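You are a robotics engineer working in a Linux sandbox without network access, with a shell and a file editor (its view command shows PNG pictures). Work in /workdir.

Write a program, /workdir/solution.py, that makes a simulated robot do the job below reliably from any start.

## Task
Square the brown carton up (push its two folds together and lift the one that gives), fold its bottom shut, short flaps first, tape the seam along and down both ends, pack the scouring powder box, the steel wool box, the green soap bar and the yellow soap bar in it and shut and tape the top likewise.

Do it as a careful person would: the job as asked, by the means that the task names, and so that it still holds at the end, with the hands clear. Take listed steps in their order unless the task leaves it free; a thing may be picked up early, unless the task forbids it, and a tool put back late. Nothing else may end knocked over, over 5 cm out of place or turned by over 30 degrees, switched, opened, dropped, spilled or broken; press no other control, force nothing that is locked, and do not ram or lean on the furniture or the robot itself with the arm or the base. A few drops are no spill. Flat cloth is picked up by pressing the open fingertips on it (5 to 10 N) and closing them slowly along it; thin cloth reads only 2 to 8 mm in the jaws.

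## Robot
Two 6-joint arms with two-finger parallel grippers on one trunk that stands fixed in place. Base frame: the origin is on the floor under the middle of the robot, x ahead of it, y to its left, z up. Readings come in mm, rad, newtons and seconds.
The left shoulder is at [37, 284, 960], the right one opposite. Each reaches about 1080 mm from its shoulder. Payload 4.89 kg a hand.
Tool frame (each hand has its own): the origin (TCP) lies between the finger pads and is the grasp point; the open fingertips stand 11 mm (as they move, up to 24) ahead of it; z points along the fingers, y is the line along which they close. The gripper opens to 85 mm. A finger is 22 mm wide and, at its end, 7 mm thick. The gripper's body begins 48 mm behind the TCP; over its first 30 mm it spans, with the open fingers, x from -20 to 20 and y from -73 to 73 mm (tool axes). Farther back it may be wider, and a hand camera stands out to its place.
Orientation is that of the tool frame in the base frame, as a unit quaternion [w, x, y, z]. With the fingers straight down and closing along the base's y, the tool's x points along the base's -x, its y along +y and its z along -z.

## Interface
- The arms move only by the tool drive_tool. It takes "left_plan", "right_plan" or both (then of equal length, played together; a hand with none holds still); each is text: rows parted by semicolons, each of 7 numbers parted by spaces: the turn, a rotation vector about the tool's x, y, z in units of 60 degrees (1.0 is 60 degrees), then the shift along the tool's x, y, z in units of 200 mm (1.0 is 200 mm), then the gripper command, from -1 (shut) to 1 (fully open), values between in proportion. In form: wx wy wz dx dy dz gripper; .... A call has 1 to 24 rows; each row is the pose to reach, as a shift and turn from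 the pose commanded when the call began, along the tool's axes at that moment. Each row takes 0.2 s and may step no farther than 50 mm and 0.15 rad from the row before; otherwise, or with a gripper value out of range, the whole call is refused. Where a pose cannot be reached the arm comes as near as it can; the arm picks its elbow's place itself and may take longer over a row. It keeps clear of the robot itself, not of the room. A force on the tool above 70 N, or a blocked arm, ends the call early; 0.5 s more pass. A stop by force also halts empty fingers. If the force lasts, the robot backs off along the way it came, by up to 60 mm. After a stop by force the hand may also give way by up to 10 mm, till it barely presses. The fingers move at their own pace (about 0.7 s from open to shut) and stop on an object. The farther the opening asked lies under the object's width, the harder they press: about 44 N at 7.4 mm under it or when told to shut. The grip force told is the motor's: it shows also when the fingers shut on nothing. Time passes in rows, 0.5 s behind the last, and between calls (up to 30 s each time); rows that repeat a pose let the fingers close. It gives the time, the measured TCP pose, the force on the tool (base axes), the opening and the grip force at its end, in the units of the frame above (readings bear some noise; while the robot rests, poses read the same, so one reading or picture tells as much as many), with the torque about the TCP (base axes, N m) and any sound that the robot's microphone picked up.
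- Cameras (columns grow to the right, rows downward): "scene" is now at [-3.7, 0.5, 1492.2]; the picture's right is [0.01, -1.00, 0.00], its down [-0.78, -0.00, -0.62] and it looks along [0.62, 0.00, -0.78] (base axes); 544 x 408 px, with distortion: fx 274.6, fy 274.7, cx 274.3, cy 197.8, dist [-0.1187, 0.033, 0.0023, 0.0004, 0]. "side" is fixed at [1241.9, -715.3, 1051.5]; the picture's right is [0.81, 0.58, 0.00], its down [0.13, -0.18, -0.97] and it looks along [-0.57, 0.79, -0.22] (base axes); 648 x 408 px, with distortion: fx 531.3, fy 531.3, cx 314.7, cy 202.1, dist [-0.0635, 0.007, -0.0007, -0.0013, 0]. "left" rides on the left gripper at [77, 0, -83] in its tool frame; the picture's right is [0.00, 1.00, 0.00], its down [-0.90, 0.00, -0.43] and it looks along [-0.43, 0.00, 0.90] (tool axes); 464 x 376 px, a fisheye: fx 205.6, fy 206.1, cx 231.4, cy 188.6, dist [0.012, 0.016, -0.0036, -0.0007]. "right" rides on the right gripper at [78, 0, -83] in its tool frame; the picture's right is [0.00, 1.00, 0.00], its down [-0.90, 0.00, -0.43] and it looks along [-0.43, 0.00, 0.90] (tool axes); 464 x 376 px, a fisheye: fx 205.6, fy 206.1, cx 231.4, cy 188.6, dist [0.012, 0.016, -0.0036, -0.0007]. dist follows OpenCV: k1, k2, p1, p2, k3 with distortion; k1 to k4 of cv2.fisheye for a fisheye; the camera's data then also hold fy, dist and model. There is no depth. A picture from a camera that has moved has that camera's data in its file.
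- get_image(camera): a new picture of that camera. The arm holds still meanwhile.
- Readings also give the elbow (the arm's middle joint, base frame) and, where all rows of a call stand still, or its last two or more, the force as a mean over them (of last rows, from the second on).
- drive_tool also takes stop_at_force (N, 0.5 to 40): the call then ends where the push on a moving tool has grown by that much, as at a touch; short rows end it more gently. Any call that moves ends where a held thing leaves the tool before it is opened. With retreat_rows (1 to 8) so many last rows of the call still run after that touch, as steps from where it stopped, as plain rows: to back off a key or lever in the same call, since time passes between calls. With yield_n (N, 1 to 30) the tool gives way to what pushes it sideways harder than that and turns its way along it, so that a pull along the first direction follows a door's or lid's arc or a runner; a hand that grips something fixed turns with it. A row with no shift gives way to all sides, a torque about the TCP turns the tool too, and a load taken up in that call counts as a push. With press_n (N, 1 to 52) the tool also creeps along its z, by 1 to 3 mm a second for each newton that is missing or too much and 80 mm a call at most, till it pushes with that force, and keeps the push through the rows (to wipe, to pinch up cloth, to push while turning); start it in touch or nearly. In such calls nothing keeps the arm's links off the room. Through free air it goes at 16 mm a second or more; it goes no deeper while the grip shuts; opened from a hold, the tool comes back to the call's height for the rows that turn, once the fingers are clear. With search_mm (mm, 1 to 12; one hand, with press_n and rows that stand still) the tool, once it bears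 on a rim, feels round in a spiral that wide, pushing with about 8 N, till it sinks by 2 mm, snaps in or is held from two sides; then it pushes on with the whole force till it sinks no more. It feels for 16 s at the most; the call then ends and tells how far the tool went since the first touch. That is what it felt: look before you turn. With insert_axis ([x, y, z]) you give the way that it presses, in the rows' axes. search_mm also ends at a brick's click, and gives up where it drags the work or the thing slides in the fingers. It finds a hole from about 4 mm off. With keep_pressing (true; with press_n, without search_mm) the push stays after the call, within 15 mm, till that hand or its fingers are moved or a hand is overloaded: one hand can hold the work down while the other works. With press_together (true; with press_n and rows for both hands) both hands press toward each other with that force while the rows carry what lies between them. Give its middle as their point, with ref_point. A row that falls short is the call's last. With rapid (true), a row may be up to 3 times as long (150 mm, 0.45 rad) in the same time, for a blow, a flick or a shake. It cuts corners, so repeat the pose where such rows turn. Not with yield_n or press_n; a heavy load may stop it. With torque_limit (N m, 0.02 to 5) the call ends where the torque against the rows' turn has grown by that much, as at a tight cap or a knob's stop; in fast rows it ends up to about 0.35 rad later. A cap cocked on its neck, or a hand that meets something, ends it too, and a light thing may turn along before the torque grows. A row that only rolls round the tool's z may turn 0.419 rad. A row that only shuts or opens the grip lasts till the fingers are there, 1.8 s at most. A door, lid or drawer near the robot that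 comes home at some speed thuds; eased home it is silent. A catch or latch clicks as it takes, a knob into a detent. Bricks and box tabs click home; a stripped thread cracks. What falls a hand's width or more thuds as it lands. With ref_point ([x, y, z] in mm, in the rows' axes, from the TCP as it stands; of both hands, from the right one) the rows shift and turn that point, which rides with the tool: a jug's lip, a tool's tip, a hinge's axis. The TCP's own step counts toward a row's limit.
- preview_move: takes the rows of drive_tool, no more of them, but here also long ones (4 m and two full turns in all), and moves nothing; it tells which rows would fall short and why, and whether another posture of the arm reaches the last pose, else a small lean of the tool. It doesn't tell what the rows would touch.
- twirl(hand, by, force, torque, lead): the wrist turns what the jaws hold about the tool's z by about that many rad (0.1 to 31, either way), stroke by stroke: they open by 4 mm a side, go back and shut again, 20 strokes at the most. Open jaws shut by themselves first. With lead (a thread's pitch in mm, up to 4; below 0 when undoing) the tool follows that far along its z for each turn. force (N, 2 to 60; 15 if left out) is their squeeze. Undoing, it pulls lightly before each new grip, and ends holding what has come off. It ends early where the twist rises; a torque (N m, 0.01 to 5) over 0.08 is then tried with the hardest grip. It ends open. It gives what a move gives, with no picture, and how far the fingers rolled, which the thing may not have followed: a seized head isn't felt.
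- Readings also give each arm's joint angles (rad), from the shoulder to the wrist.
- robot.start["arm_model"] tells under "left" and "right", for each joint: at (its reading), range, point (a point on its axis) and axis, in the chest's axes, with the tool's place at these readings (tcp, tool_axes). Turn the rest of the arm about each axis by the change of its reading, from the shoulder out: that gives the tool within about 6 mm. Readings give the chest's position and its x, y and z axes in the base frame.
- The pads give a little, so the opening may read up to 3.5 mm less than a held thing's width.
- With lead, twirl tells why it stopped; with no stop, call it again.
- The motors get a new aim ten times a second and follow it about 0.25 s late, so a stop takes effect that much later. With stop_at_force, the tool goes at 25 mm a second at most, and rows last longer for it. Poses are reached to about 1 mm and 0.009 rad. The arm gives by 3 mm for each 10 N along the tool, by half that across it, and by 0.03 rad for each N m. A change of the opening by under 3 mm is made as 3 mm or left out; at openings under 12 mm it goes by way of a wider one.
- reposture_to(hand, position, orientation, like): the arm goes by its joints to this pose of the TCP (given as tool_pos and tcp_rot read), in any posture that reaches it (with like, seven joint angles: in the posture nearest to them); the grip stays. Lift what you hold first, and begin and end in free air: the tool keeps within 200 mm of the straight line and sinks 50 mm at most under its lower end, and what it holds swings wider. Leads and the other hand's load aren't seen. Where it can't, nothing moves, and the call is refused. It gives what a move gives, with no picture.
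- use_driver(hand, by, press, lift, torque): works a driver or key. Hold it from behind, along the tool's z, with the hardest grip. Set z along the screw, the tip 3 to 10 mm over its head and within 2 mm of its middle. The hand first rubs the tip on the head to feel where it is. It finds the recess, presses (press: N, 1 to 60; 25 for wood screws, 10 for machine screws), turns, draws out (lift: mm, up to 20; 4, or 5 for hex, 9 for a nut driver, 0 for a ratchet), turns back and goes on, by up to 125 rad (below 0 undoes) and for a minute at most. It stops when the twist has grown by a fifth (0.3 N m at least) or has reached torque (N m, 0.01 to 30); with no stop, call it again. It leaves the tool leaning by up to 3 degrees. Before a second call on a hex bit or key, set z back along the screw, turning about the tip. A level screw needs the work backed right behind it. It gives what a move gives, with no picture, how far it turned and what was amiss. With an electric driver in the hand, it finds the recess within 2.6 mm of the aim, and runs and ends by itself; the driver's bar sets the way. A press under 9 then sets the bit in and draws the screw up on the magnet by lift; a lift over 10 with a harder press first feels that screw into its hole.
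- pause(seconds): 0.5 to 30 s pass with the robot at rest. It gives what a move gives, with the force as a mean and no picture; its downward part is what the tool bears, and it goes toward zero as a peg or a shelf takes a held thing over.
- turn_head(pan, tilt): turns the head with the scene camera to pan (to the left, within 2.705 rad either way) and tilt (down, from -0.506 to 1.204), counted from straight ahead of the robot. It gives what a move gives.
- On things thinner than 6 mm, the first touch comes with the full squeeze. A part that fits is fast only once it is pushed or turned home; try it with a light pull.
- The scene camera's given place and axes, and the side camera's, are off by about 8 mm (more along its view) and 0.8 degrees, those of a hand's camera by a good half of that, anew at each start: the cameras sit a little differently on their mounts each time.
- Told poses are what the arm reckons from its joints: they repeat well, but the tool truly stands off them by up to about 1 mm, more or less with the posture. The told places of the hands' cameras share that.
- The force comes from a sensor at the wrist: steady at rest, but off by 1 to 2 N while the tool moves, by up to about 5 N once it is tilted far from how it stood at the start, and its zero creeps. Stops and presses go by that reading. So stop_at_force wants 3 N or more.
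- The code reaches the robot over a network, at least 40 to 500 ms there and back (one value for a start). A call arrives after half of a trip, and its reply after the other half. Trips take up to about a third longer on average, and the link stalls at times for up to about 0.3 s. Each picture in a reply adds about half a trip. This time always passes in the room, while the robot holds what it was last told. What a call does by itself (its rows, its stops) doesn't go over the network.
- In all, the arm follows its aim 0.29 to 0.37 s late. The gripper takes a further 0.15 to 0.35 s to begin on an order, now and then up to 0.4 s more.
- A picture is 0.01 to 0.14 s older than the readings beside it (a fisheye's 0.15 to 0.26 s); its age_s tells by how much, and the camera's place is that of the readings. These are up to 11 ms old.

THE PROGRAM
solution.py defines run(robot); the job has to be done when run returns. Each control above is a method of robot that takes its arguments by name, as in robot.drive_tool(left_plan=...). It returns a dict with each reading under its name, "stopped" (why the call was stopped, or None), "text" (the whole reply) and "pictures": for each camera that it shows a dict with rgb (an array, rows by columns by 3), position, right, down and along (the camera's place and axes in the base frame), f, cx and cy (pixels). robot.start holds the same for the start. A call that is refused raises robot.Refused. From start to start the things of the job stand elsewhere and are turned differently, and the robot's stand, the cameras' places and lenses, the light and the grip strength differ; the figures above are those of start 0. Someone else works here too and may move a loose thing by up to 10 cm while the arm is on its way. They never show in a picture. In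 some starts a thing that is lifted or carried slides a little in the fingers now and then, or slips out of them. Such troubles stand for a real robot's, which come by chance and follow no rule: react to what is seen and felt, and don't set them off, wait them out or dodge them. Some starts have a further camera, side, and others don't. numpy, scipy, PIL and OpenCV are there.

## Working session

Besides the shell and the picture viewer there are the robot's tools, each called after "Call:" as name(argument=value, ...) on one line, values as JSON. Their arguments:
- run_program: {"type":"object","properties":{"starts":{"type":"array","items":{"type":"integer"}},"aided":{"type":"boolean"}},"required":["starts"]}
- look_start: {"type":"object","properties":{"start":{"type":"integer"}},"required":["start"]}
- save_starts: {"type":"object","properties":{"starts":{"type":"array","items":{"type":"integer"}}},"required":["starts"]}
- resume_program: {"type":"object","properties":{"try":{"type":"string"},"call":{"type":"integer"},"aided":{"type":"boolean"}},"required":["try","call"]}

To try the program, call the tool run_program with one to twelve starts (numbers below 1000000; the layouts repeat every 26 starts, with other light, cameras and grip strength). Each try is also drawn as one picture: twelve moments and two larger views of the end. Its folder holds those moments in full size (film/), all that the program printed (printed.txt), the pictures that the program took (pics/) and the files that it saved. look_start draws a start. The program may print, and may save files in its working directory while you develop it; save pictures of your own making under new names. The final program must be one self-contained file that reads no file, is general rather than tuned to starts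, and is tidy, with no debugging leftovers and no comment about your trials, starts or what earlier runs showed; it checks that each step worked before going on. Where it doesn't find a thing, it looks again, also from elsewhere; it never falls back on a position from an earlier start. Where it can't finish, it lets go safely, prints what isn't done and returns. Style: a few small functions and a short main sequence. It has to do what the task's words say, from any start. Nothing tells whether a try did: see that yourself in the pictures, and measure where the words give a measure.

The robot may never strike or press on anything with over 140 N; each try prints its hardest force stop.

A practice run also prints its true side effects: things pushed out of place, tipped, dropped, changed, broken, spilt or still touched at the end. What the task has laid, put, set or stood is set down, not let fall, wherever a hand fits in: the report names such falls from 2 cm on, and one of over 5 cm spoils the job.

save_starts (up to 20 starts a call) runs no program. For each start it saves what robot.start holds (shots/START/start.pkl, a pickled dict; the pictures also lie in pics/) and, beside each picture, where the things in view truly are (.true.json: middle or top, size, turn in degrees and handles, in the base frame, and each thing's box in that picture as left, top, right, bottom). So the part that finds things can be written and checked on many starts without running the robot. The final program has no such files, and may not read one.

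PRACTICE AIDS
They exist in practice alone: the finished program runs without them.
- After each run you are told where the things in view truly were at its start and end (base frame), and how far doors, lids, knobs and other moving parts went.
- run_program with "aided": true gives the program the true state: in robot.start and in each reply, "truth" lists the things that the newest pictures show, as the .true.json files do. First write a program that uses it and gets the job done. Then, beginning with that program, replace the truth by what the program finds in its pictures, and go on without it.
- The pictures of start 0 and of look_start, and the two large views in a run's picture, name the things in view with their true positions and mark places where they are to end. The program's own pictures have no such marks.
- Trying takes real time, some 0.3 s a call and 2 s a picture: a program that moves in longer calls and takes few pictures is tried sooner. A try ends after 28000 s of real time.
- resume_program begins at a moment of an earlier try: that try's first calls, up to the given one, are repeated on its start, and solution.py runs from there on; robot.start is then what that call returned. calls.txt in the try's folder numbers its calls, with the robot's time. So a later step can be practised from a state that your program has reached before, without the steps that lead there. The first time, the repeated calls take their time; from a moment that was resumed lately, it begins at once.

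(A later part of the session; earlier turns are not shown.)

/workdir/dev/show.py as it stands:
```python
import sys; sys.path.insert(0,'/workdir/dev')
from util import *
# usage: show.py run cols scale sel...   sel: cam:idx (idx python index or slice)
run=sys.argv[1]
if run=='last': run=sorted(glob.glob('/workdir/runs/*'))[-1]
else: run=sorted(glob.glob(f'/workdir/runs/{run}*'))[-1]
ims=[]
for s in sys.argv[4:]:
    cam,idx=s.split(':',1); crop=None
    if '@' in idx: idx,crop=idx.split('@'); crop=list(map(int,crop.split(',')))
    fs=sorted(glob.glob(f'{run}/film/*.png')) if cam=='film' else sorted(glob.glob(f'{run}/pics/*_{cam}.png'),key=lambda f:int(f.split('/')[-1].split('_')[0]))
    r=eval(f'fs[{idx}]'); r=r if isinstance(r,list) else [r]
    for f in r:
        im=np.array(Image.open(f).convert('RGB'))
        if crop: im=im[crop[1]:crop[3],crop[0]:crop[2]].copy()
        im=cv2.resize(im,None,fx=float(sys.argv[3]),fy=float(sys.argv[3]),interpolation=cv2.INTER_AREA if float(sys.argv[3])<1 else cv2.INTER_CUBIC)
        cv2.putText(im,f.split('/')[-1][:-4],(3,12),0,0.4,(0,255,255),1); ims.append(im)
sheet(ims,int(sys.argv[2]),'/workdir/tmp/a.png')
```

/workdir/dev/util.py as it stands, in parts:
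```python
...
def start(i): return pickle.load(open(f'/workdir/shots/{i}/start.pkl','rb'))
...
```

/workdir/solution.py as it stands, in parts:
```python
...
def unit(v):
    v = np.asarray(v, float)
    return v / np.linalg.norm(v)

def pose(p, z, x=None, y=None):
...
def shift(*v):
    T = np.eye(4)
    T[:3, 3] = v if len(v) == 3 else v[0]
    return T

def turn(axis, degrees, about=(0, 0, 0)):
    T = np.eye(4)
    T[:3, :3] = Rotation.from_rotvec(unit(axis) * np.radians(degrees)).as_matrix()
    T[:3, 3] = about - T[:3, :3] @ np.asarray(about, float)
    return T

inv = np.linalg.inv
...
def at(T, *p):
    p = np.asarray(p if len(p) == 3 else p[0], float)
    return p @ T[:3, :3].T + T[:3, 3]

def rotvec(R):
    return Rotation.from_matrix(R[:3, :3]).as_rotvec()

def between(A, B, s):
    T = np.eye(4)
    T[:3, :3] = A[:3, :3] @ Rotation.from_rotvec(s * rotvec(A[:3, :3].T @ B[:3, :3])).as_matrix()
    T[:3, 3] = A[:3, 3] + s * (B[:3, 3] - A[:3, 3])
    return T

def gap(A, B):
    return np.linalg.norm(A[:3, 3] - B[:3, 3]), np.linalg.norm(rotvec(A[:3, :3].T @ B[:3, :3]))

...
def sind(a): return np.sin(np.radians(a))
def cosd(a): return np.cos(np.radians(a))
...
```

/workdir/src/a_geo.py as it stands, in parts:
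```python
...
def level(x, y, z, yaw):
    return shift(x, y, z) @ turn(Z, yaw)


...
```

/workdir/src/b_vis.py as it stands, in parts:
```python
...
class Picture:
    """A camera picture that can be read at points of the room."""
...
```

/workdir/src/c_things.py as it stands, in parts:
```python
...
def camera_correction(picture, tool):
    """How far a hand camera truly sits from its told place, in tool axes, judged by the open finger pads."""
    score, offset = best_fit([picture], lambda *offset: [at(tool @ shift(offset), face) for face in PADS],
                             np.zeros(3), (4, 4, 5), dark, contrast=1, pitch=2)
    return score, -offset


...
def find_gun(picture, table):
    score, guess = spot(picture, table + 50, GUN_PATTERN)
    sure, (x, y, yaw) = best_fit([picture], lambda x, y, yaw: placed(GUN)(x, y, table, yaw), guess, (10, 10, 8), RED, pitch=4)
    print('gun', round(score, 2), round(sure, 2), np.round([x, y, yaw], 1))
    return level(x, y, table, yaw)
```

View /workdir/tmp/a.png

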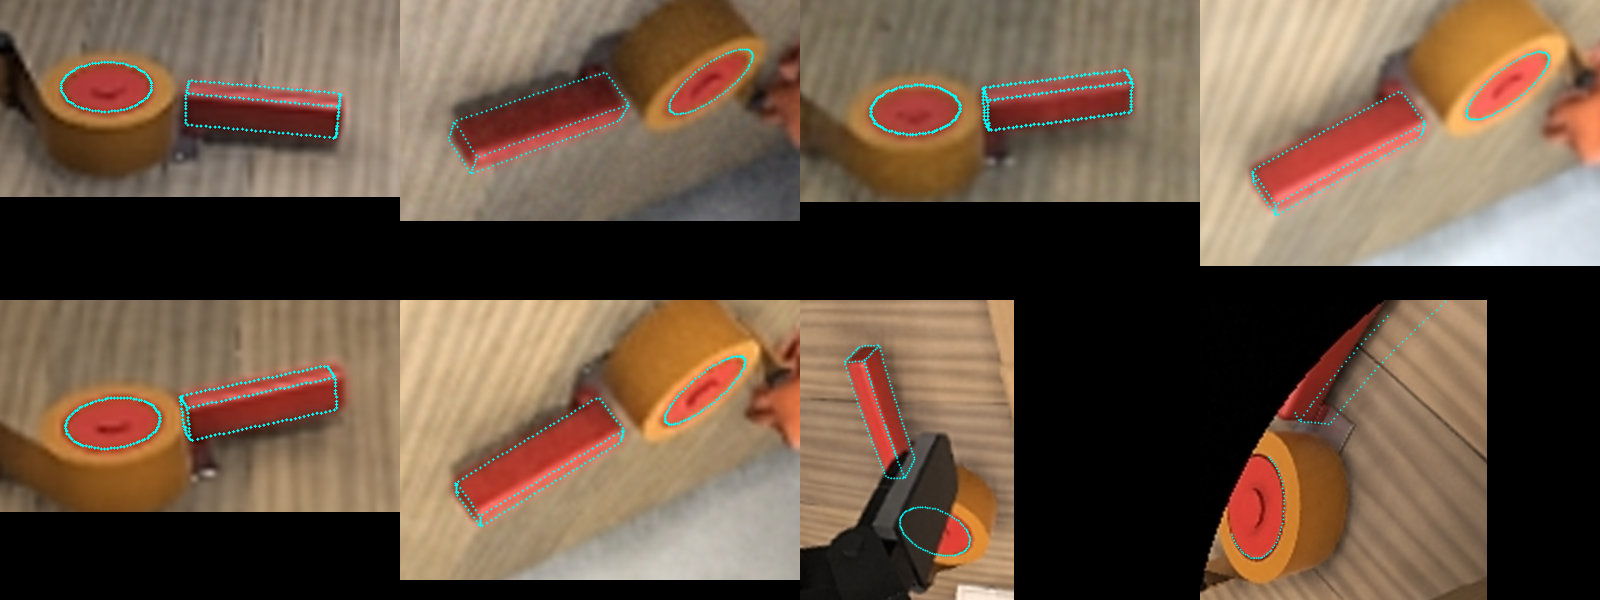

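```bash
cd /workdir
cat > src/d_arm.py <<'E'
# ---------------------------------------------------------------- the arms' shape and reach

L, R = 'left', 'right'
OTHER = {L: R, R: L}
MIRROR = {L: np.array([1, -1, 1]), R: np.ones(3)}
SHOULDER = np.array([60, -420, 960])
UPPER_ARM, FOREARM, WRIST_ASIDE, WRIST_ON, HAND = 425, 392, 134, 100, 242
JOINT_RANGE = np.array([[-1.2, -1.0, 0.0, -1.1, 0.15, -3.05], [1.6, 1.9, 2.8, 4.7, 2.9, 3.05]])
HAND_CAMERA = pose((77, 0, -83), (-0.43, 0, 0.9), Y)


def ahead(opening):
    """How far the fingertips stand ahead of the TCP."""
    return np.interp(opening, [0, 20, 40, 60, 85], [24, 23.5, 21.3, 18, 11])


def dot(a, b):
    return np.sum(a * b, -1)


def arm_plane(swing):
    zero = 0 * swing
    return np.stack([np.cos(swing), np.sin(swing), zero], -1), np.stack([-np.sin(swing), np.cos(swing), zero], -1)


def joints_for(side, T):
    """Joint angles for tool poses, and the slack in reach and joint range (below 0: not reachable)."""
    x, z, place = (T[..., :3, i] * MIRROR[side] for i in (0, 2, 3))
    wrist = place - HAND * z - SHOULDER
    radius = np.maximum(norm(wrist[..., :2], axis=-1), WRIST_ASIDE)
    swing = np.arctan2(wrist[..., 1], wrist[..., 0]) - np.arcsin(WRIST_ASIDE / radius)
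    out, aside = arm_plane(swing)
    link = unit(np.cross(z, aside))
    end = wrist - WRIST_ON * link - WRIST_ASIDE * aside
    bend = np.arccos(np.clip((dot(end, end) - UPPER_ARM ** 2 - FOREARM ** 2) / (2 * UPPER_ARM * FOREARM), -1, 1))
    lift = np.arctan2(dot(end, out), end[..., 2]) - np.angle(UPPER_ARM + FOREARM * np.exp(1j * bend))
    nod = (lift + bend + np.arctan2(link[..., 2], dot(link, out)) + 1.33) % (2 * np.pi) - 1.33
    roll = np.arctan2(dot(np.cross(x, link), z), -dot(link, x))
    joints = np.stack([swing, lift, bend, nod, np.arccos(np.clip(dot(z, aside), -1, 1)), roll], -1)
    in_range = np.minimum(joints - JOINT_RANGE[0], JOINT_RANGE[1] - joints).min(-1)
    return joints, np.min([UPPER_ARM + FOREARM - 1 - norm(end, axis=-1), 200 * in_range, radius - 200], 0)


def links(side, joints):
    """Tool poses for joint angles, and the centres of the spheres that cover the arm."""
    swing, lift, bend, nod, tilt, roll = np.moveaxis(joints[..., None], -2, 0)
    out, aside = arm_plane(swing[..., 0])
    upper, fore, link = (np.sin(a) * out + np.cos(a) * Z for a in (lift, lift + bend, lift + bend - nod + np.pi / 2))
    elbow = SHOULDER + UPPER_ARM * upper
    end = elbow + FOREARM * fore
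    z = np.cross(aside, link) * np.sin(tilt) + aside * np.cos(tilt)
    x = -link * np.cos(roll) - np.cross(z, link) * np.sin(roll)
    x, z, place = (v * MIRROR[side] for v in (x, z, end + WRIST_ASIDE * aside + WRIST_ON * link + HAND * z))
    T = np.zeros(x.shape[:-1] + (4, 4)) + np.eye(4)
    T[..., :3, :] = np.stack([x, np.cross(z, x), z, place], -1)
    centres = ([elbow + 145 * aside - d * upper for d in (0, 90, 180)] + [end - d * fore for d in range(65, 400, 65)]
               + [end + d * aside for d in (-10, 55)] + [end + WRIST_ASIDE * aside + d * link for d in (-15, 45)])
    return T, np.stack(centres, -2) * MIRROR[side]


ARM_RADII = [75, 60, 55, 45, 45, 45, 45, 55, 62, 50, 45, 50, 45]


def hand_spheres(opening):
    """Rows of x, y, z and radius in the tool frame: first the fingers, then the body, the wrist and the camera."""
    half, tip = opening / 2, ahead(opening)
    finger = [(6, half + 4, tip - 5, 5), (-6, half + 4, tip - 5, 5), (0, half + 6, tip - 24, 10),
              (0, half + 14, tip - 48, 15), (0, 48 + half / 5, -60, 18), (0, 20, -66, 22)]
    return np.array([(x, y * s, z, r) for x, y, z, r in finger for s in (1, -1)]
                    + [(0, 0, z, 43) for z in (-110, -155, -200)]
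                    + [(0, 0, -255, 50), (85, 0, -92, 27), (55, 0, -118, 18), (-48, 0, -107, 25)])


def body(side, joints, opening, load=()):
    """Centres and radii of the spheres that cover an arm, its hand and what that holds."""
    T, arm = links(side, joints)
    hand = np.vstack([hand_spheres(opening), *load])
    centres = hand[:, :3] @ np.swapaxes(T[..., :3, :3], -1, -2) + T[..., None, :3, 3]
    return np.concatenate([centres, arm], -2), np.r_[hand[:, 3], ARM_RADII]


def clearance(spheres, solids):
    """The least distance from spheres to solids, each given as frame, low corner, high corner."""
    least = np.inf
    for frame, low, high in solids:
        local = at(inv(frame), spheres[0])
        beyond = np.maximum(np.subtract(low, local), local - high)
        least = np.minimum(least, norm(np.maximum(beyond, 0), axis=-1) + np.minimum(beyond.max(-1), 0) - spheres[1])
    return least.min(-1)


def separation(one, other):
    squares = dot(one[0], one[0])[..., None] + dot(other[0], other[0])[..., None, :]
    distances = np.sqrt(abs(squares - 2 * one[0] @ np.swapaxes(other[0], -1, -2)))
    return (distances - one[1][:, None] - other[1]).min((-1, -2))


def search(merit, mean, spread, rounds=6, count=150):
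    """Looks for the numbers with the highest merit by ever narrower sampling; gives merit and numbers."""
    random = np.random.default_rng(0)
    best, root = np.array([mean], float), np.diag(spread)
    for _ in range(rounds):
        tries = np.vstack([best, best[:3].mean(0) + random.standard_normal((count, len(spread))) @ root.T])
        merits = merit(tries)
        best = tries[np.argsort(-merits)[:count // 10]]
        root = np.linalg.cholesky(0.8 * np.atleast_2d(np.cov(best.T)) + 0.2 * root @ root.T)
    return merits.max(), best[0]


def polyline(corners, steps):
    shares = np.linspace(0, 1, steps + 1)[1:, None]
    points = corners[..., :-1, None, :] + shares * np.diff(corners, axis=-2)[..., None, :]
    return points.reshape(corners.shape[:-2] + (-1, corners.shape[-1]))


def route(start, goal, room):
    """Joint angles that lead from start to goal such that room(joints), the clearance, stays ample; or None."""
    ends = room(np.array([start, goal]))
    lever = np.array([700, 700, 500, 300, 300, 120])

    def corners(detours):
        via = detours[:, :12].reshape(-1, 2, 6) + detours[:, None, 12:18]
        via += [start, goal] + np.clip(detours[:, 18:, None], 0, 1) * [goal - start, start - goal]
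        return np.concatenate([via[:, :1] * 0 + start, via, via[:, :1] * 0 + goal], 1)

    def lack(path):
        wanted = [min(e, 35) + norm((path - q) * lever, axis=-1) / 6 for e, q in zip(ends, (start, goal))]
        return np.maximum(np.minimum(np.minimum(*wanted), 35) - room(path), 0).max(-1)

    def merit(detours):
        way = corners(detours)
        return -norm(np.diff(way, axis=1) * lever, axis=-1).sum(1) - 40 * lack(polyline(way, 12))

    straight = np.r_[np.zeros(18), 0.3, 0.3]
    for wide, rounds in ((0, 0), (0.12, 8), (0.3, 14), (0.5, 20)):
        detour = search(merit, straight, [wide / 2] * 12 + [wide] * 6 + [0.3] * 2, rounds)[1] if wide else straight
        path = polyline(corners(detour[None])[0], 40)
        if lack(path) < 5 or wide and room(path).min() > min(12, ends.min() - 3):
            return path
    return None


E
cat > src/e_bot.py <<'E'
# ---------------------------------------------------------------- driving the robot


class Trouble(Exception):
    """A step did not work."""


class Slipped(Trouble):
    """A held thing has left the hand."""


class Bot:
    """The robot, with the poses last commanded and what is known of the things round it."""

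    def __init__(self, robot):
        self.robot, self.reply = robot, robot.start
        self.aim = {side: self.tool(side) for side in (L, R)}
        self.opening = {side: min(85, self.width(side)) for side in (L, R)}
        self.load = {L: (), R: ()}
        self.corrections = {L: np.zeros(3), R: np.zeros(3)}
        self.solids = {}
        self.sounds = ''
        self.table = None

    def tool(self, side):
        T = shift(self.reply[side + '_tool_pos'])
        T[:3, :3] = Rotation.from_quat(np.roll(self.reply[side + '_tcp_rot'], -1)).as_matrix()
        return T

    def width(self, side):
        return self.reply[side + '_gripper_width']

    def force(self, side):
        return np.array(self.reply[side + '_wrist_force'])

    def look(self, camera):
        data = self.robot.get_image(camera=camera)['pictures'][camera]
        return Picture(data, self.tool(camera)[:3, :3] @ self.corrections[camera] if camera in self.aim else 0)

    def drive(self, rows, **options):
        """One call of drive_tool; rows holds a list of poses for each hand that moves."""
        def text(side, T):
            step = inv(self.aim[side]) @ T
            numbers = (*rotvec(step) / np.radians(60), *step[:3, 3] / 200, self.opening[side] / 42.5 - 1)
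            return ' '.join(f'{n:.5f}' for n in numbers)

        plans = {side + '_plan': '; '.join(text(side, T) for T in poses) for side, poses in rows.items()}
        self.reply = self.robot.drive_tool(**plans, **options)
        self.sounds += self.reply.get('heard', '')
        stopped = self.reply['stopped'] or next((key for key in self.reply if 'out of reach' in key), '')
        for side in (L, R):
            self.aim[side] = self.tool(side) if stopped else rows.get(side, [self.aim[side]])[-1]
        return stopped

    def move(self, paths, openings=(), pace=45, hold=0, **options):
        """Takes hands together through their poses, at pace mm a row. Tells whether a touch ended it."""
        self.opening.update(openings)
        paths = {side: [self.aim[side], *np.reshape(path, (-1, 4, 4))] for side, path in paths.items()}
        rows = {side: [] for side in paths}
        for legs in zip(*(zip(path, path[1:]) for path in paths.values())):
            count = 1 + int(np.max([np.divide(gap(*leg), (pace, min(8.2, pace / 3))) for leg in legs]))
            for side, leg in zip(paths, legs):
                rows[side] += [between(*leg, (i + 1) / count) for i in range(count)]
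        rows = {side: poses + poses[-1:] * hold for side, poses in rows.items()}
        while any(rows.values()):
            stopped, done = self.drive({side: poses[:24] for side, poses in rows.items()}, **options), 24
            if 'as much as was asked' in stopped:
                return True
            if 'held thing left' in stopped:
                if any(len(self.load[side]) and side + ' hand' in stopped for side in (L, R)):
                    raise Slipped('a thing slipped out of the hand')
                done = int(stopped.split()[3]) - 1
            elif stopped:
                raise Trouble(stopped)
            rows = {side: poses[done:] for side, poses in rows.items()}
        return False

    def grip(self, side, opening):
        self.move({side: self.aim[side]}, {side: opening}, hold=2)
        return self.width(side)

    def back_off(self, *sides, by=60):
        self.move({side: self.aim[side] @ shift(0, 0, -by) for side in sides})

    def room(self, side, joints, opening=None, without=()):
        """The clearance of an arm at these joint angles from all things and from the other arm."""
        other = OTHER[side]
        spheres = body(side, joints, self.opening[side] if opening is None else opening, self.load[side])
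        others = body(other, joints_for(other, self.aim[other])[0], self.opening[other], self.load[other])
        solids = [solid for name, parts in self.solids.items() if name not in without for solid in parts]
        return np.minimum(clearance(spheres, solids), separation(spheres, others))

    def travel(self, side, goal, opening=None):
        """Takes a hand through free air to a pose."""
        if opening is not None:
            self.opening[side] = opening
        (start, end), slack = joints_for(side, np.array([self.aim[side], goal]))
        path = route(start, end, lambda joints: self.room(side, joints)) if slack[1] >= 0 else None
        if path is None:
            raise Trouble(f'there is no free way for the {side} arm')
        poses, kept = links(side, path)[0], [self.aim[side]]
        for T, after in zip(poses, poses[1:]):
            if max(np.divide(gap(kept[-1], after), (45, 8.2))) >= 1:
                kept.append(T)
        self.move({side: kept[1:] + [goal]})


E
cat > dev/dbg.py <<'E'
# ---- development aids (not part of the final program)
import pickle, time
np.set_printoptions(precision=1, suppress=True, linewidth=200)
TRUTH = {}
VERBOSE = [True]
class Spy:
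    def __init__(self, robot):
        self.r = robot; self.start = robot.start; self.Refused = robot.Refused; self.n = 0; self.log = open('log.txt', 'w'); self.note(robot.start)
    def note(self, r):
        for t in r.get('truth') or []: TRUTH[t['name']] = t
    def __getattr__(self, name):
        def call(**k):
            r = getattr(self.r, name)(**k); self.n += 1; self.note(r)
            if name == 'get_image':
                pickle.dump({a: b for a, b in r.items()}, open('look_%03d_%s.pkl' % (self.n, k['camera']), 'wb'))
                self.log.write('#%d look %s\n' % (self.n, k['camera']))
            if name == 'drive_tool':
                msg = '#%d t=%.0f' % (self.n, r['time'])
                for s in ('left', 'right'):
                    if s + '_plan' in k or np.linalg.norm(r[s + '_wrist_force']) > 5:
                        msg += ' | %s%s %s F%s w%.0f' % (s[0], k.get(s + '_plan', '').count(';') + 1 if s + '_plan' in k else '-', np.round(r[s + '_tool_pos']).astype(int), np.array(r[s + '_wrist_force']), r[s + '_gripper_width'])
                st = r['stopped'] or ''
                msg += ' ' + ('touch' if 'was asked' in st else st[:90]) + ' ' + r.get('heard', '') + ''.join(' %s: %s' % (a[:25], str(b)[:150]) for a, b in r.items() if 'out of reach' in a)
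                self.log.write(msg + '\n')
                if VERBOSE[0]: _print(msg)
            self.log.flush()
            return r
        return call
_print = print
def state(bot, cams=('side',), show=('brown carton',)):
    TRUTH.clear()
    for c in cams: bot.robot.get_image(camera=c)
    out = []
    for n, t in sorted(TRUTH.items()):
        if 'now' in t and abs(t['now']) > 0.5: out.append('%s=%.0f' % (''.join(w[:2] for w in n.split()[2:4]), t['now']))
        elif n in show: out.append('%s %s y%s t%s' % (n[-10:], t['centre'], t['yaw'], t['tilt']))
    print('   STATE', ' '.join(out))
def floor(bot, z):
    bot.table = z; bot.solids['table'] = [(shift(0, 0, z), (200, -2000, -500), (2000, 2000, 0))]
def heading(az, tilt): return np.array([sind(tilt) * cosd(az), sind(tilt) * sind(az), -cosd(tilt)])

E
cat > dev/x1.py <<'E'
def run(robot):
    bot = Bot(Spy(robot))
    floor(bot, 745)
    bot.solids['leaflet'] = [(level(818, 488, 745, 7) @ shift(0, -96, 0) @ turn(X, -25), (-210, 0, 0), (210, 100, 297))]
    for s in (L, R):
        sc, bot.corrections[s] = camera_correction(Picture(robot.start['pictures'][s]), bot.tool(s))
    eye = np.array([930, 60, 950.]); 
    bot.travel(R, pose((800, -150, 1000), (280, 300, -230), (-1, 1, 0)) @ inv(HAND_CAMERA))
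    G = find_gun(bot.look(R), 745)
    p = at(G, HUB + (-12, 0, 0))
    T = pose(p, heading(0, 40), -X) @ shift(-8, 0, -ahead(55))
    bot.travel(R, pose((700, -350, 1000), (330, 400, -230), (-1, 1, 0)) @ inv(HAND_CAMERA))
    bot.travel(L, shift(0, 0, 30) @ T, 55)
    bot.look(L)
    bot.move({L: shift(0, 0, -15) @ T}, stop_at_force=4)
    T = shift(0, 0, -5) @ bot.aim[L]
    bot.move({L: T})
    D = level(1010, 20, 745, 80)
    bot.move({L: [between(G, D, s) @ inv(G) @ T for s in (.25, .5)]}, pace=15)
    find_gun(bot.look(R), 745)
    bot.move({L: [between(G, D, s) @ inv(G) @ T for s in (.75, 1)]}, pace=15)
    bot.move({L: shift(0, 0, 40) @ bot.aim[L]})
    bot.back_off(L, by=100)
    find_gun(bot.look(L), 745)
    find_gun(bot.look(R), 745)
E
cat > mk.sh <<'E'
#!/bin/bash
cd /workdir; cat src/*.py dev/dbg.py dev/$1.py > solution.py; python3 -m py_compile solution.py
E
chmod +x mk.sh; ./mk.sh x1
```

```text
(no output)
```

Call:
run_program(starts=[15], aided=true)

```text
start 15: the program ran to its end; ended at 27 s after 14 calls; force stops 0; side effects: none; picture: runs/035_start15/film.png
truly, at the start (base frame, mm): brown carton middle [702.0, 122.0, 747.0], turned -15.0 degrees; scouring powder box middle [377.0, 217.0, 768.0], turned -2.0 degrees; brown carton inside top [691.0, 78.0, 823.0], turned -15.0 degrees; steel wool box middle [477.0, 215.0, 767.0], turned 2.0 degrees; green soap bar middle [375.0, 93.0, 764.0], turned 1.0 degrees; yellow soap bar middle [475.0, 91.0, 764.0], turned -4.0 degrees; checked towel middle [440.0, 513.0, 770.0], its own corners [[345.0, 542.0, 746.0], [450.0, 503.0, 746.0], [546.0, 483.0, 746.0], [403.0, 594.0, 746.0]], 23% lying open; brown carton back bottom flap middle [824.0, -3.0, 756.0], turned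 to 0.0 degrees (shut 90.0, open 0.0); carton leaflet middle [818.0, 488.0, 878.0], turned 7.0 degrees; brown carton front bottom flap middle [679.0, 36.0, 747.0], turned to 0.0 degrees (shut 90.0, open 0.0); brown carton right bottom flap middle [859.0, -9.0, 749.0], turned to -0.0 degrees (shut 90.0, open 0.0); brown carton left bottom flap middle [646.0, 49.0, 753.0], turned to 0.0 degrees (shut 90.0, open 0.0); brown carton left top flap middle [690.0, 213.0, 753.0], turned to 0.0 degrees (shut 90.0, open 0.0); brown carton front top flap middle [725.0, 207.0, 747.0], turned to 0.0 degrees (shut 90.0, open 0.0); brown carton back wall middle [847.0, 82.0, 756.0], turned to 178.0 degrees (shut 90.0, open 0.0); blue tray middle [426.0, 154.0, 751.0], turned -1.0 degrees
truly, at the end (base frame, mm): brown carton middle [702.0, 122.0, 747.0], turned -15.0 degrees; scouring powder box middle [377.0, 217.0, 768.0], turned -2.0 degrees; brown carton inside top [691.0, 78.0, 823.0], turned -15.0 degrees; steel wool box middle [477.0, 215.0, 767.0], turned 2.0 degrees; green soap bar middle [375.0, 93.0, 764.0], turned 1.0 degrees; yellow soap bar middle [475.0, 91.0, 764.0], turned -4.0 degrees; red tape gun middle [1014.0, 22.0, 774.0], turned 80.0 degrees; brown carton right wall middle [881.0, 73.0, 749.0], turned to 2.0 degrees (shut 90.0, open 0.0); brown carton right top flap middle [903.0, 155.0, 749.0], turned to -0.0 degrees (shut 90.0, open 0.0); brown carton back wall middle [847.0, 82.0, 756.0], turned to 178.0 degrees (shut 90.0, open 0.0); brown carton back top flap middle [870.0, 168.0, 756.0], turned to 0.0 degrees (shut 90.0, open 0.0); brown carton right bottom flap middle [859.0, -9.0, 749.0], turned to -0.0 degrees (shut 90.0, open 0.0); brown carton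 back bottom flap middle [824.0, -3.0, 756.0], turned to 0.0 degrees (shut 90.0, open 0.0); brown carton front top flap middle [725.0, 207.0, 747.0], turned to 0.0 degrees (shut 90.0, open 0.0); brown carton front bottom flap middle [679.0, 36.0, 747.0], turned to 0.0 degrees (shut 90.0, open 0.0); brown carton left wall middle [668.0, 131.0, 753.0], turned to 2.0 degrees (shut 90.0, open 0.0)
truly, parts that move: brown carton back bottom flap turns from 90 (shut) to 0 (open) degrees: 0 at the start, 0 to 0 on the way, 0 at the end; brown carton front bottom flap turns from 90 (shut) to 0 (open) degrees: 0 at the start, 0 to 0 on the way, 0 at the end; brown carton right bottom flap turns from 90 (shut) to 0 (open) degrees: -0 at the start, -0 to -0 on the way, -0 at the end; brown carton left bottom flap turns from 90 (shut) to 0 (open) degrees: 0 at the start, 0 to 0 on the way, 0 at the end; brown carton left top flap turns from 90 (shut) to 0 (open) degrees: 0 at the start, 0 to 0 on the way, 0 at the end; brown carton front top flap turns from 90 (shut) to 0 (open) degrees: 0 at the start, 0 to 0 on the way, 0 at the end; brown carton back wall turns from 90 (shut) to 0 (open) degrees: 178 at the start, 178 to 178 on the way, 178 at the end; brown carton right wall turns from 90 (shut) to 0 (open) degrees: 2 at the start, 2 to 2 on the way, 2 at the end
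#1 t=3 | r8 [876 -69 977] F[ 1.   1.9 -1.2] w85  
gun 1.14 0.7 [1093.5  196.4  111.8]
#3 t=6 | r6 [ 773 -264  987] F[ 2.2  3.  -1.8] w85  
#4 t=11 | l15 [1072  216  850] F[-0.8  0.6  1.5] w55  
#6 t=14 | l2 [1072  217  821] F[-0.6  0.4  2.4] w55 touch 
#7 t=16 | l1 [1072  217  821] F[-2.   0.7  9.4] w56  
#8 t=18 | l7 [1037  135  821] F[1.6 3.8 9.6] w56  
gun 0.8 0.57 [1055.9  108.9   92.7]
#10 t=22 | l8 [1003   49  821] F[1.9 2.2 9.5] w56  
#11 t=24 | l1 [1002   49  855] F[1.2 0.9 1.8] w55  
#12 t=25 | l3 [947  82 933] F[1.5 0.3 1.8] w55  
gun 1.11 0.63 [1010.9   22.2   80.9]
gun 1.03 0.65 [1011.1   20.7   80.1]
```

```bash
cd /workdir
tail -n 3 runs/033_start10/calls.txt; cat > dev/x2.py <<'E'
def hug(C, u0, z0, e, cone, out):
    P = {}
    for s, sg in ((L, 1), (R, -1)):
        z = -sg * Y * cosd(cone) + np.array([cosd(e), 0, -sind(e)]) * sind(cone)
        P[s] = C @ pose((u0, sg * (79 + out), z0), z, sg * Y) @ shift(9, 0, 1 - ahead(60))
    return P
def tumble(bot, A, B, frame, u0, z0, low, high):
    P = hug(frame, u0, z0, 10, 50, 30)
    for s in (L, R): bot.travel(s, P[s], 60)
    bot.move(hug(frame, u0, z0, 10, 50, -3), pace=6, hold=2)
    held = {s: inv(A) @ bot.aim[s] for s in (L, R)}
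    corners = np.array(list(itertools.product(*zip(low, high))))
    way = [between(A, B, s) for s in np.linspace(0, 1, 10)]
    way = [shift(0, 0, 747 + 12 - at(T, corners)[:, 2].min()) @ T for T in way]
    bot.move({s: [T @ held[s] for T in way[:5]] for s in held}, pace=20)
    state(bot)
    bot.move({s: [T @ held[s] for T in way[5:]] for s in held}, pace=20)
    bot.move({s: shift(0, 0, -1) @ B @ held[s] for s in held}, pace=5)
    state(bot)
    bot.move({s: B @ inv(A) @ P[s] for s in P}, pace=10)
    bot.back_off(L, R, by=50)
    state(bot)
    bot.solids['carton'] = [(B, low, high)]
def run(robot):
    bot = Bot(Spy(robot))
    floor(bot, 747)
    bot.opening[R] = 0
    state(bot, ('side', 'scene'))
    c = TRUTH['brown carton']
    G = level(*c['centre'][:2], 747, c['yaw']) @ shift(0, 77, 0)
    A = G @ shift(0, 0, 126.5)
    low, high = (-114, -79, -126.5), (114, 79, 52.5)
    bot.solids['carton'] = [(A, low, high)]
    bot.solids['tray'] = [(shift(820, 120, 747), (-150, -120, 0), (150, 120, 45))]
    GRASP = shift(-42, -19, 29) @ turn(Y, -30) @ pose((0, 0, 0), -Z, X)
    bot.load[R] = [np.c_[at(inv(GRASP), [(36, 7, 29), (120, -40, 29), (-90, -19, 29), (-135, -19, 29)]), [58, 40, 22, 22]]]
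    T = level(860, -560, 747, 3) @ GRASP
    bot.travel(R, shift(0, 0, 60) @ T)
    bot.move({R: shift(0, 0, 10) @ T})
    bot.move({R: shift(0, 0, -5) @ T}, stop_at_force=4)
    bot.load[R] = ()
    bot.grip(R, 60); bot.back_off(R, by=80)
    B = level(760, -190, 747 + 114, -10) @ turn(Y, 90)
    tumble(bot, A, B, G, -50, 140, low, high)
    G2 = level(760, -190, 747, -10)
    C = level(770, -160, 747 + 52.5, -20) @ turn(Y, 180)
    tumble(bot, B, C, G2, -15, 160, low, high)
E
./mk.sh x2
```

```text
236 373.0 s drive_tool
237 373.4 s get_image
238 374.1 s get_image
```

Call:
resume_program(try="033_start10", call=238, aided=true)

```text
start 10: the program crashed; ended at 445 s after 28 calls; force stops 0; side effects: carton is still touched; carton back is still touched; picture: runs/036_start10/film.png
truly, at the start (base frame, mm): brown carton middle [706.0, -158.0, 749.0], turned -83.0 degrees; scouring powder box middle [884.0, 152.0, 770.0], turned -92.0 degrees; brown carton inside top [662.0, -164.0, 826.0], turned -83.0 degrees; steel wool box middle [882.0, 52.0, 769.0], turned -88.0 degrees; green soap bar middle [760.0, 154.0, 766.0], turned -89.0 degrees; yellow soap bar middle [758.0, 54.0, 766.0], turned -94.0 degrees; brown carton back bottom flap middle [636.0, -318.0, 758.0], turned to 0.0 degrees (shut 90.0, open 0.0); brown carton right bottom flap middle [644.0, -352.0, 752.0], turned to -0.0 degrees (shut 90.0, open 0.0); brown carton back wall middle [724.0, -307.0, 758.0], turned to 178.0 degrees (shut 90.0, open 0.0); brown carton front bottom flap middle [618.0, -169.0, 749.0], turned to 0.0 degrees (shut 90.0, open 0.0); brown carton left bottom flap middle [618.0, -134.0, 755.0], turned to 0.0 degrees (shut 90.0, open 0.0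); brown carton back top flap middle [813.0, -296.0, 758.0], turned to 0.0 degrees (shut 90.0, open 0.0); brown carton left wall middle [702.0, -123.0, 755.0], turned to 2.0 degrees (shut 90.0, open 0.0); red tape gun middle [817.0, -515.0, 776.0], turned 3.0 degrees; brown carton left top flap middle [786.0, -113.0, 755.0], turned to 0.0 degrees (shut 90.0, open 0.0)
truly, at the end (base frame, mm): brown carton middle [747.0, -230.0, 809.0], turned 160.0 degrees; scouring powder box middle [883.0, 165.0, 770.0], turned -93.0 degrees; steel wool box middle [880.0, 66.0, 769.0], turned -89.0 degrees; green soap bar middle [759.0, 169.0, 766.0], turned -89.0 degrees; yellow soap bar middle [756.0, 69.0, 766.0], turned -94.0 degrees; brown carton back wall middle [794.0, -84.0, 817.0], turned to 92.2 degrees (shut 90.0, open 0.0); brown carton back top flap middle [784.0, -87.0, 906.0], turned to 1.2 degrees (shut 90.0, open 0.0); brown carton front top flap middle [738.0, -232.0, 897.0], turned to 0.5 degrees (shut 90.0, open 0.0); brown carton front bottom flap middle [765.0, -193.0, 761.0], turned to 90.1 degrees (shut 90.0, open 0.0); brown carton back bottom flap middle [786.0, -118.0, 765.0], turned to 90.2 degrees (shut 90.0, open 0.0); brown carton left wall middle [875.0, -195.0, 823.0], turned to 87.8 degrees (shut 90.0, open 0.0); brown carton left bottom flap middle [844.0, -182.0, 773.0], turned to 89.9 degrees (shut 90.0, open 0.0); brown carton left top flap middle [865.0, -197.0, 907.0], turned to 1.2 degrees (shut 90.0, open 0.0); brown carton right bottom flap middle [707.0, -129.0, 760.0], turned to 89.9 degrees (shut 90.0, open 0.0); brown carton right wall middle [666.0, -119.0, 803.0], turned to 87.8 degrees (shut 90.0, open 0.0); brown carton right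 top flap middle [657.0, -121.0, 887.0], turned to 0.0 degrees (shut 90.0, open 0.0)
truly, parts that move: brown carton back bottom flap turns from 90 (shut) to 0 (open) degrees: 0 at the start, 0 to 90.3 on the way, 90.2 at the end; brown carton right bottom flap turns from 90 (shut) to 0 (open) degrees: -0 at the start, -0 to 90 on the way, 89.9 at the end; brown carton back wall turns from 90 (shut) to 0 (open) degrees: 178 at the start, 92.2 to 178 on the way, 92.2 at the end; brown carton front bottom flap turns from 90 (shut) to 0 (open) degrees: 0 at the start, 0 to 90.3 on the way, 90.1 at the end; brown carton left bottom flap turns from 90 (shut) to 0 (open) degrees: 0 at the start, 0 to 90 on the way, 89.9 at the end; brown carton back top flap turns from 90 (shut) to 0 (open) degrees: 0 at the start, 0 to 1.7 on the way, 1.2 at the end; brown carton left wall turns from 90 (shut) to 0 (open) degrees: 2 at the start, 2 to 87.8 on the way, 87.8 at the end; brown carton left top flap turns from 90 (shut) to 0 (open) degrees: 0 at the start, 0 to 1.2 on the way, 1.2 at the end
0] F[ 7.1 13.4 -1.6] w61 | r10 [ 759 -288  928] F[ -4.3 -13.    0.6] w60  
#16 t=420 | l3 [794 -96 922] F[ 7.3 12.4  7.1] w62 | r3 [ 759 -289  917] F[ -4.7 -14.5   4.1] w61  
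   STATE own carton [750.0, -264.0, 862.0] y80.0 t88 babo=90 bato=1 bawa=92 frbo=90 lebo=90 leto=1 lewa=88 ribo=90 riwa=88
#18 t=423 | l4 [794 -80 918] F[ 2.   0.3 -0.7] w60 | r4 [ 757 -304  916] F[-0.2  0.5  0.4] w60 stopped in row 3 (left hand): the held thing left the tool; the commanded pose is now the  
#19 t=424 | l2 [796 -68 918] F[ 1.9 -0.3 -1.4] w60 | r2 [ 752 -317  918] F[-0.3  0.4  0.3] w60  
#20 t=426 | l2 [808 -37 955] F[ 2.3  0.3 -1.3] w60 | r2 [ 754 -350  956] F[0.2 0.4 0.4] w60  
   STATE own carton [750.0, -263.0, 861.0] y80.0 t88 babo=90 bato=1 bawa=92 frbo=90 lebo=90 leto=1 lewa=88 ribo=90 riwa=88
#22 t=431 | l13 [760 -61 908] F[3.4 1.9 0.5] w60  
#23 t=434 | l- [760 -61 908] F[4.7 1.4 1. ] w60 | r12 [ 716 -312  908] F[-1.   0.9 -1. ] w60  
#24 t=437 | l8 [755 -89 908] F[ 5.9 13.3  0.3] w61 | r8 [ 721 -283  910] F[-2.6 -9.5  2. ] w61  
#25 t=440 | l9 [802 -87 936] F[ 3.9 14.2 -0.7] w61 | r9 [ 753 -277  930] F[ -1.8 -12.5   1. ] w61  
   STATE own carton [749.0, -251.0, 879.0] y162.0 t87 babo=90 bato=1 bawa=92 frbo=90 lebo=90 leto=1 lewa=88 ribo=90 riwa=88
#27 t=444 | l10 [842 -83 851] F[ 2.7  2.4 -2.5] w60 | r10 [ 779 -270  847] F[-1.1 -1.8  0. ] w60 stopped in row 10 (left hand): the held thing left the tool; the commanded pose is now the  left hand out of reach, a: row 9 (row 9: joint 3 at its end (1 is at the shoulder); short by 3.0 mm and 0.017 rad)
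#28 t=445 | l1 [843 -80 848] F[ 6.9  8.9 -1.4] w61 | r1 [ 782 -267  835] F[-4.3 -8.7  1.4] w60   left hand out of reach, a: row 1 (row 1: joint 3 at its end (1 is at the shoulder); short by 17.0 mm and 0.105 rad)
Traceback (most recent call last):
  File "solution.py", line 657, in run
    tumble(bot, B, C, G2, -15, 160, low, high)
    ~~~~~~^^^^^^^^^^^^^^^^^^^^^^^^^^^^^^^^^^^^
  File "solution.py", line 627, in tumble
    bot.move({s: [T @ held[s] for T in way[5:]] for s in held}, pace=20)
    ~~~~~~~~^^^^^^^^^^^^^^^^^^^^^^^^^^^^^^^^^^^^^^^^^^^^^^^^^^^^^^^^^^^^
  File "solution.py", line 536, in move
    raise Trouble(stopped)
<run_path>.Trouble: left hand out of reach, approached as far as the arm can
```

```bash
cd /workdir && head -n 18 runs/036_start10/printed.txt | cut -c1-170; python3 dev/show.py 036 3 0.8 side:-4 side:-2 side:-1
```

```text
   STATE own carton [765.0, -221.0, 874.0] y-13.0 t90 babo=90 bawa=92 frbo=90 lebo=90 leto=1 lewa=88 ribo=90 riwa=88
#3 t=382 | r24 [ 733 -524  934] F[-0.3  0.8 -4.1] w22  
#4 t=385 | r12 [ 820 -581  837] F[-0.2  0.3 -4.7] w22  
#5 t=387 | r2 [ 820 -581  788] F[ 0.5  1.2 -2. ] w22  
#6 t=388 | r1 [ 820 -581  777] F[ 0.1  1.3 -2.3] w22 touch 
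#7 t=391 | r3 [ 820 -581  777] F[-0.2  1.  -0.6] w60  
#8 t=393 | r2 [ 780 -583  846] F[-0.4  0.9 -1. ] w60  
#9 t=398 | l18 [755 -10 888] F[3.5 1.1 0.8] w60  
#10 t=404 | r24 [ 797 -420  854] F[-0.6  1.1 -1.3] w60  
#11 t=409 | r22 [ 700 -255  887] F[-1.3  0.6 -1.6] w60  
#12 t=412 | l8 [749 -36 888] F[ 6.8 15.   1. ] w61 | r8 [ 707 -229  887] F[ -4.5 -13.6   0. ] w60  
#13 t=415 | l9 [760 -60 978] F[ 7.2 15.4 -0.3] w61 | r9 [ 722 -253  977] F[ -5.  -12.9  -2.2] w61  
   STATE own carton [760.0, -240.0, 931.0] y-12.0 t91 babo=90 bato=1 bawa=92 frbo=90 lebo=90 leto=1 lewa=88 ribo=90 riwa=88
#15 t=419 | l10 [793 -94 930] F[ 7.1 13.4 -1.6] w61 | r10 [ 759 -288  928] F[ -4.3 -13.    0.6] w60  
#16 t=420 | l3 [794 -96 922] F[ 7.3 12.4  7.1] w62 | r3 [ 759 -289  917] F[ -4.7 -14.5   4.1] w61  
   STATE own carton [750.0, -264.0, 862.0] y80.0 t88 babo=90 bato=1 bawa=92 frbo=90 lebo=90 leto=1 lewa=88 ribo=90 riwa=88
#18 t=423 | l4 [794 -80 918] F[ 2.   0.3 -0.7] w60 | r4 [ 757 -304  916] F[-0.2  0.5  0.4] w60 stopped in row 3 (left hand): the held thing left the tool; the commanded p
#19 t=424 | l2 [796 -68 918] F[ 1.9 -0.3 -1.4] w60 | r2 [ 752 -317  918] F[-0.3  0.4  0.3] w60  
```

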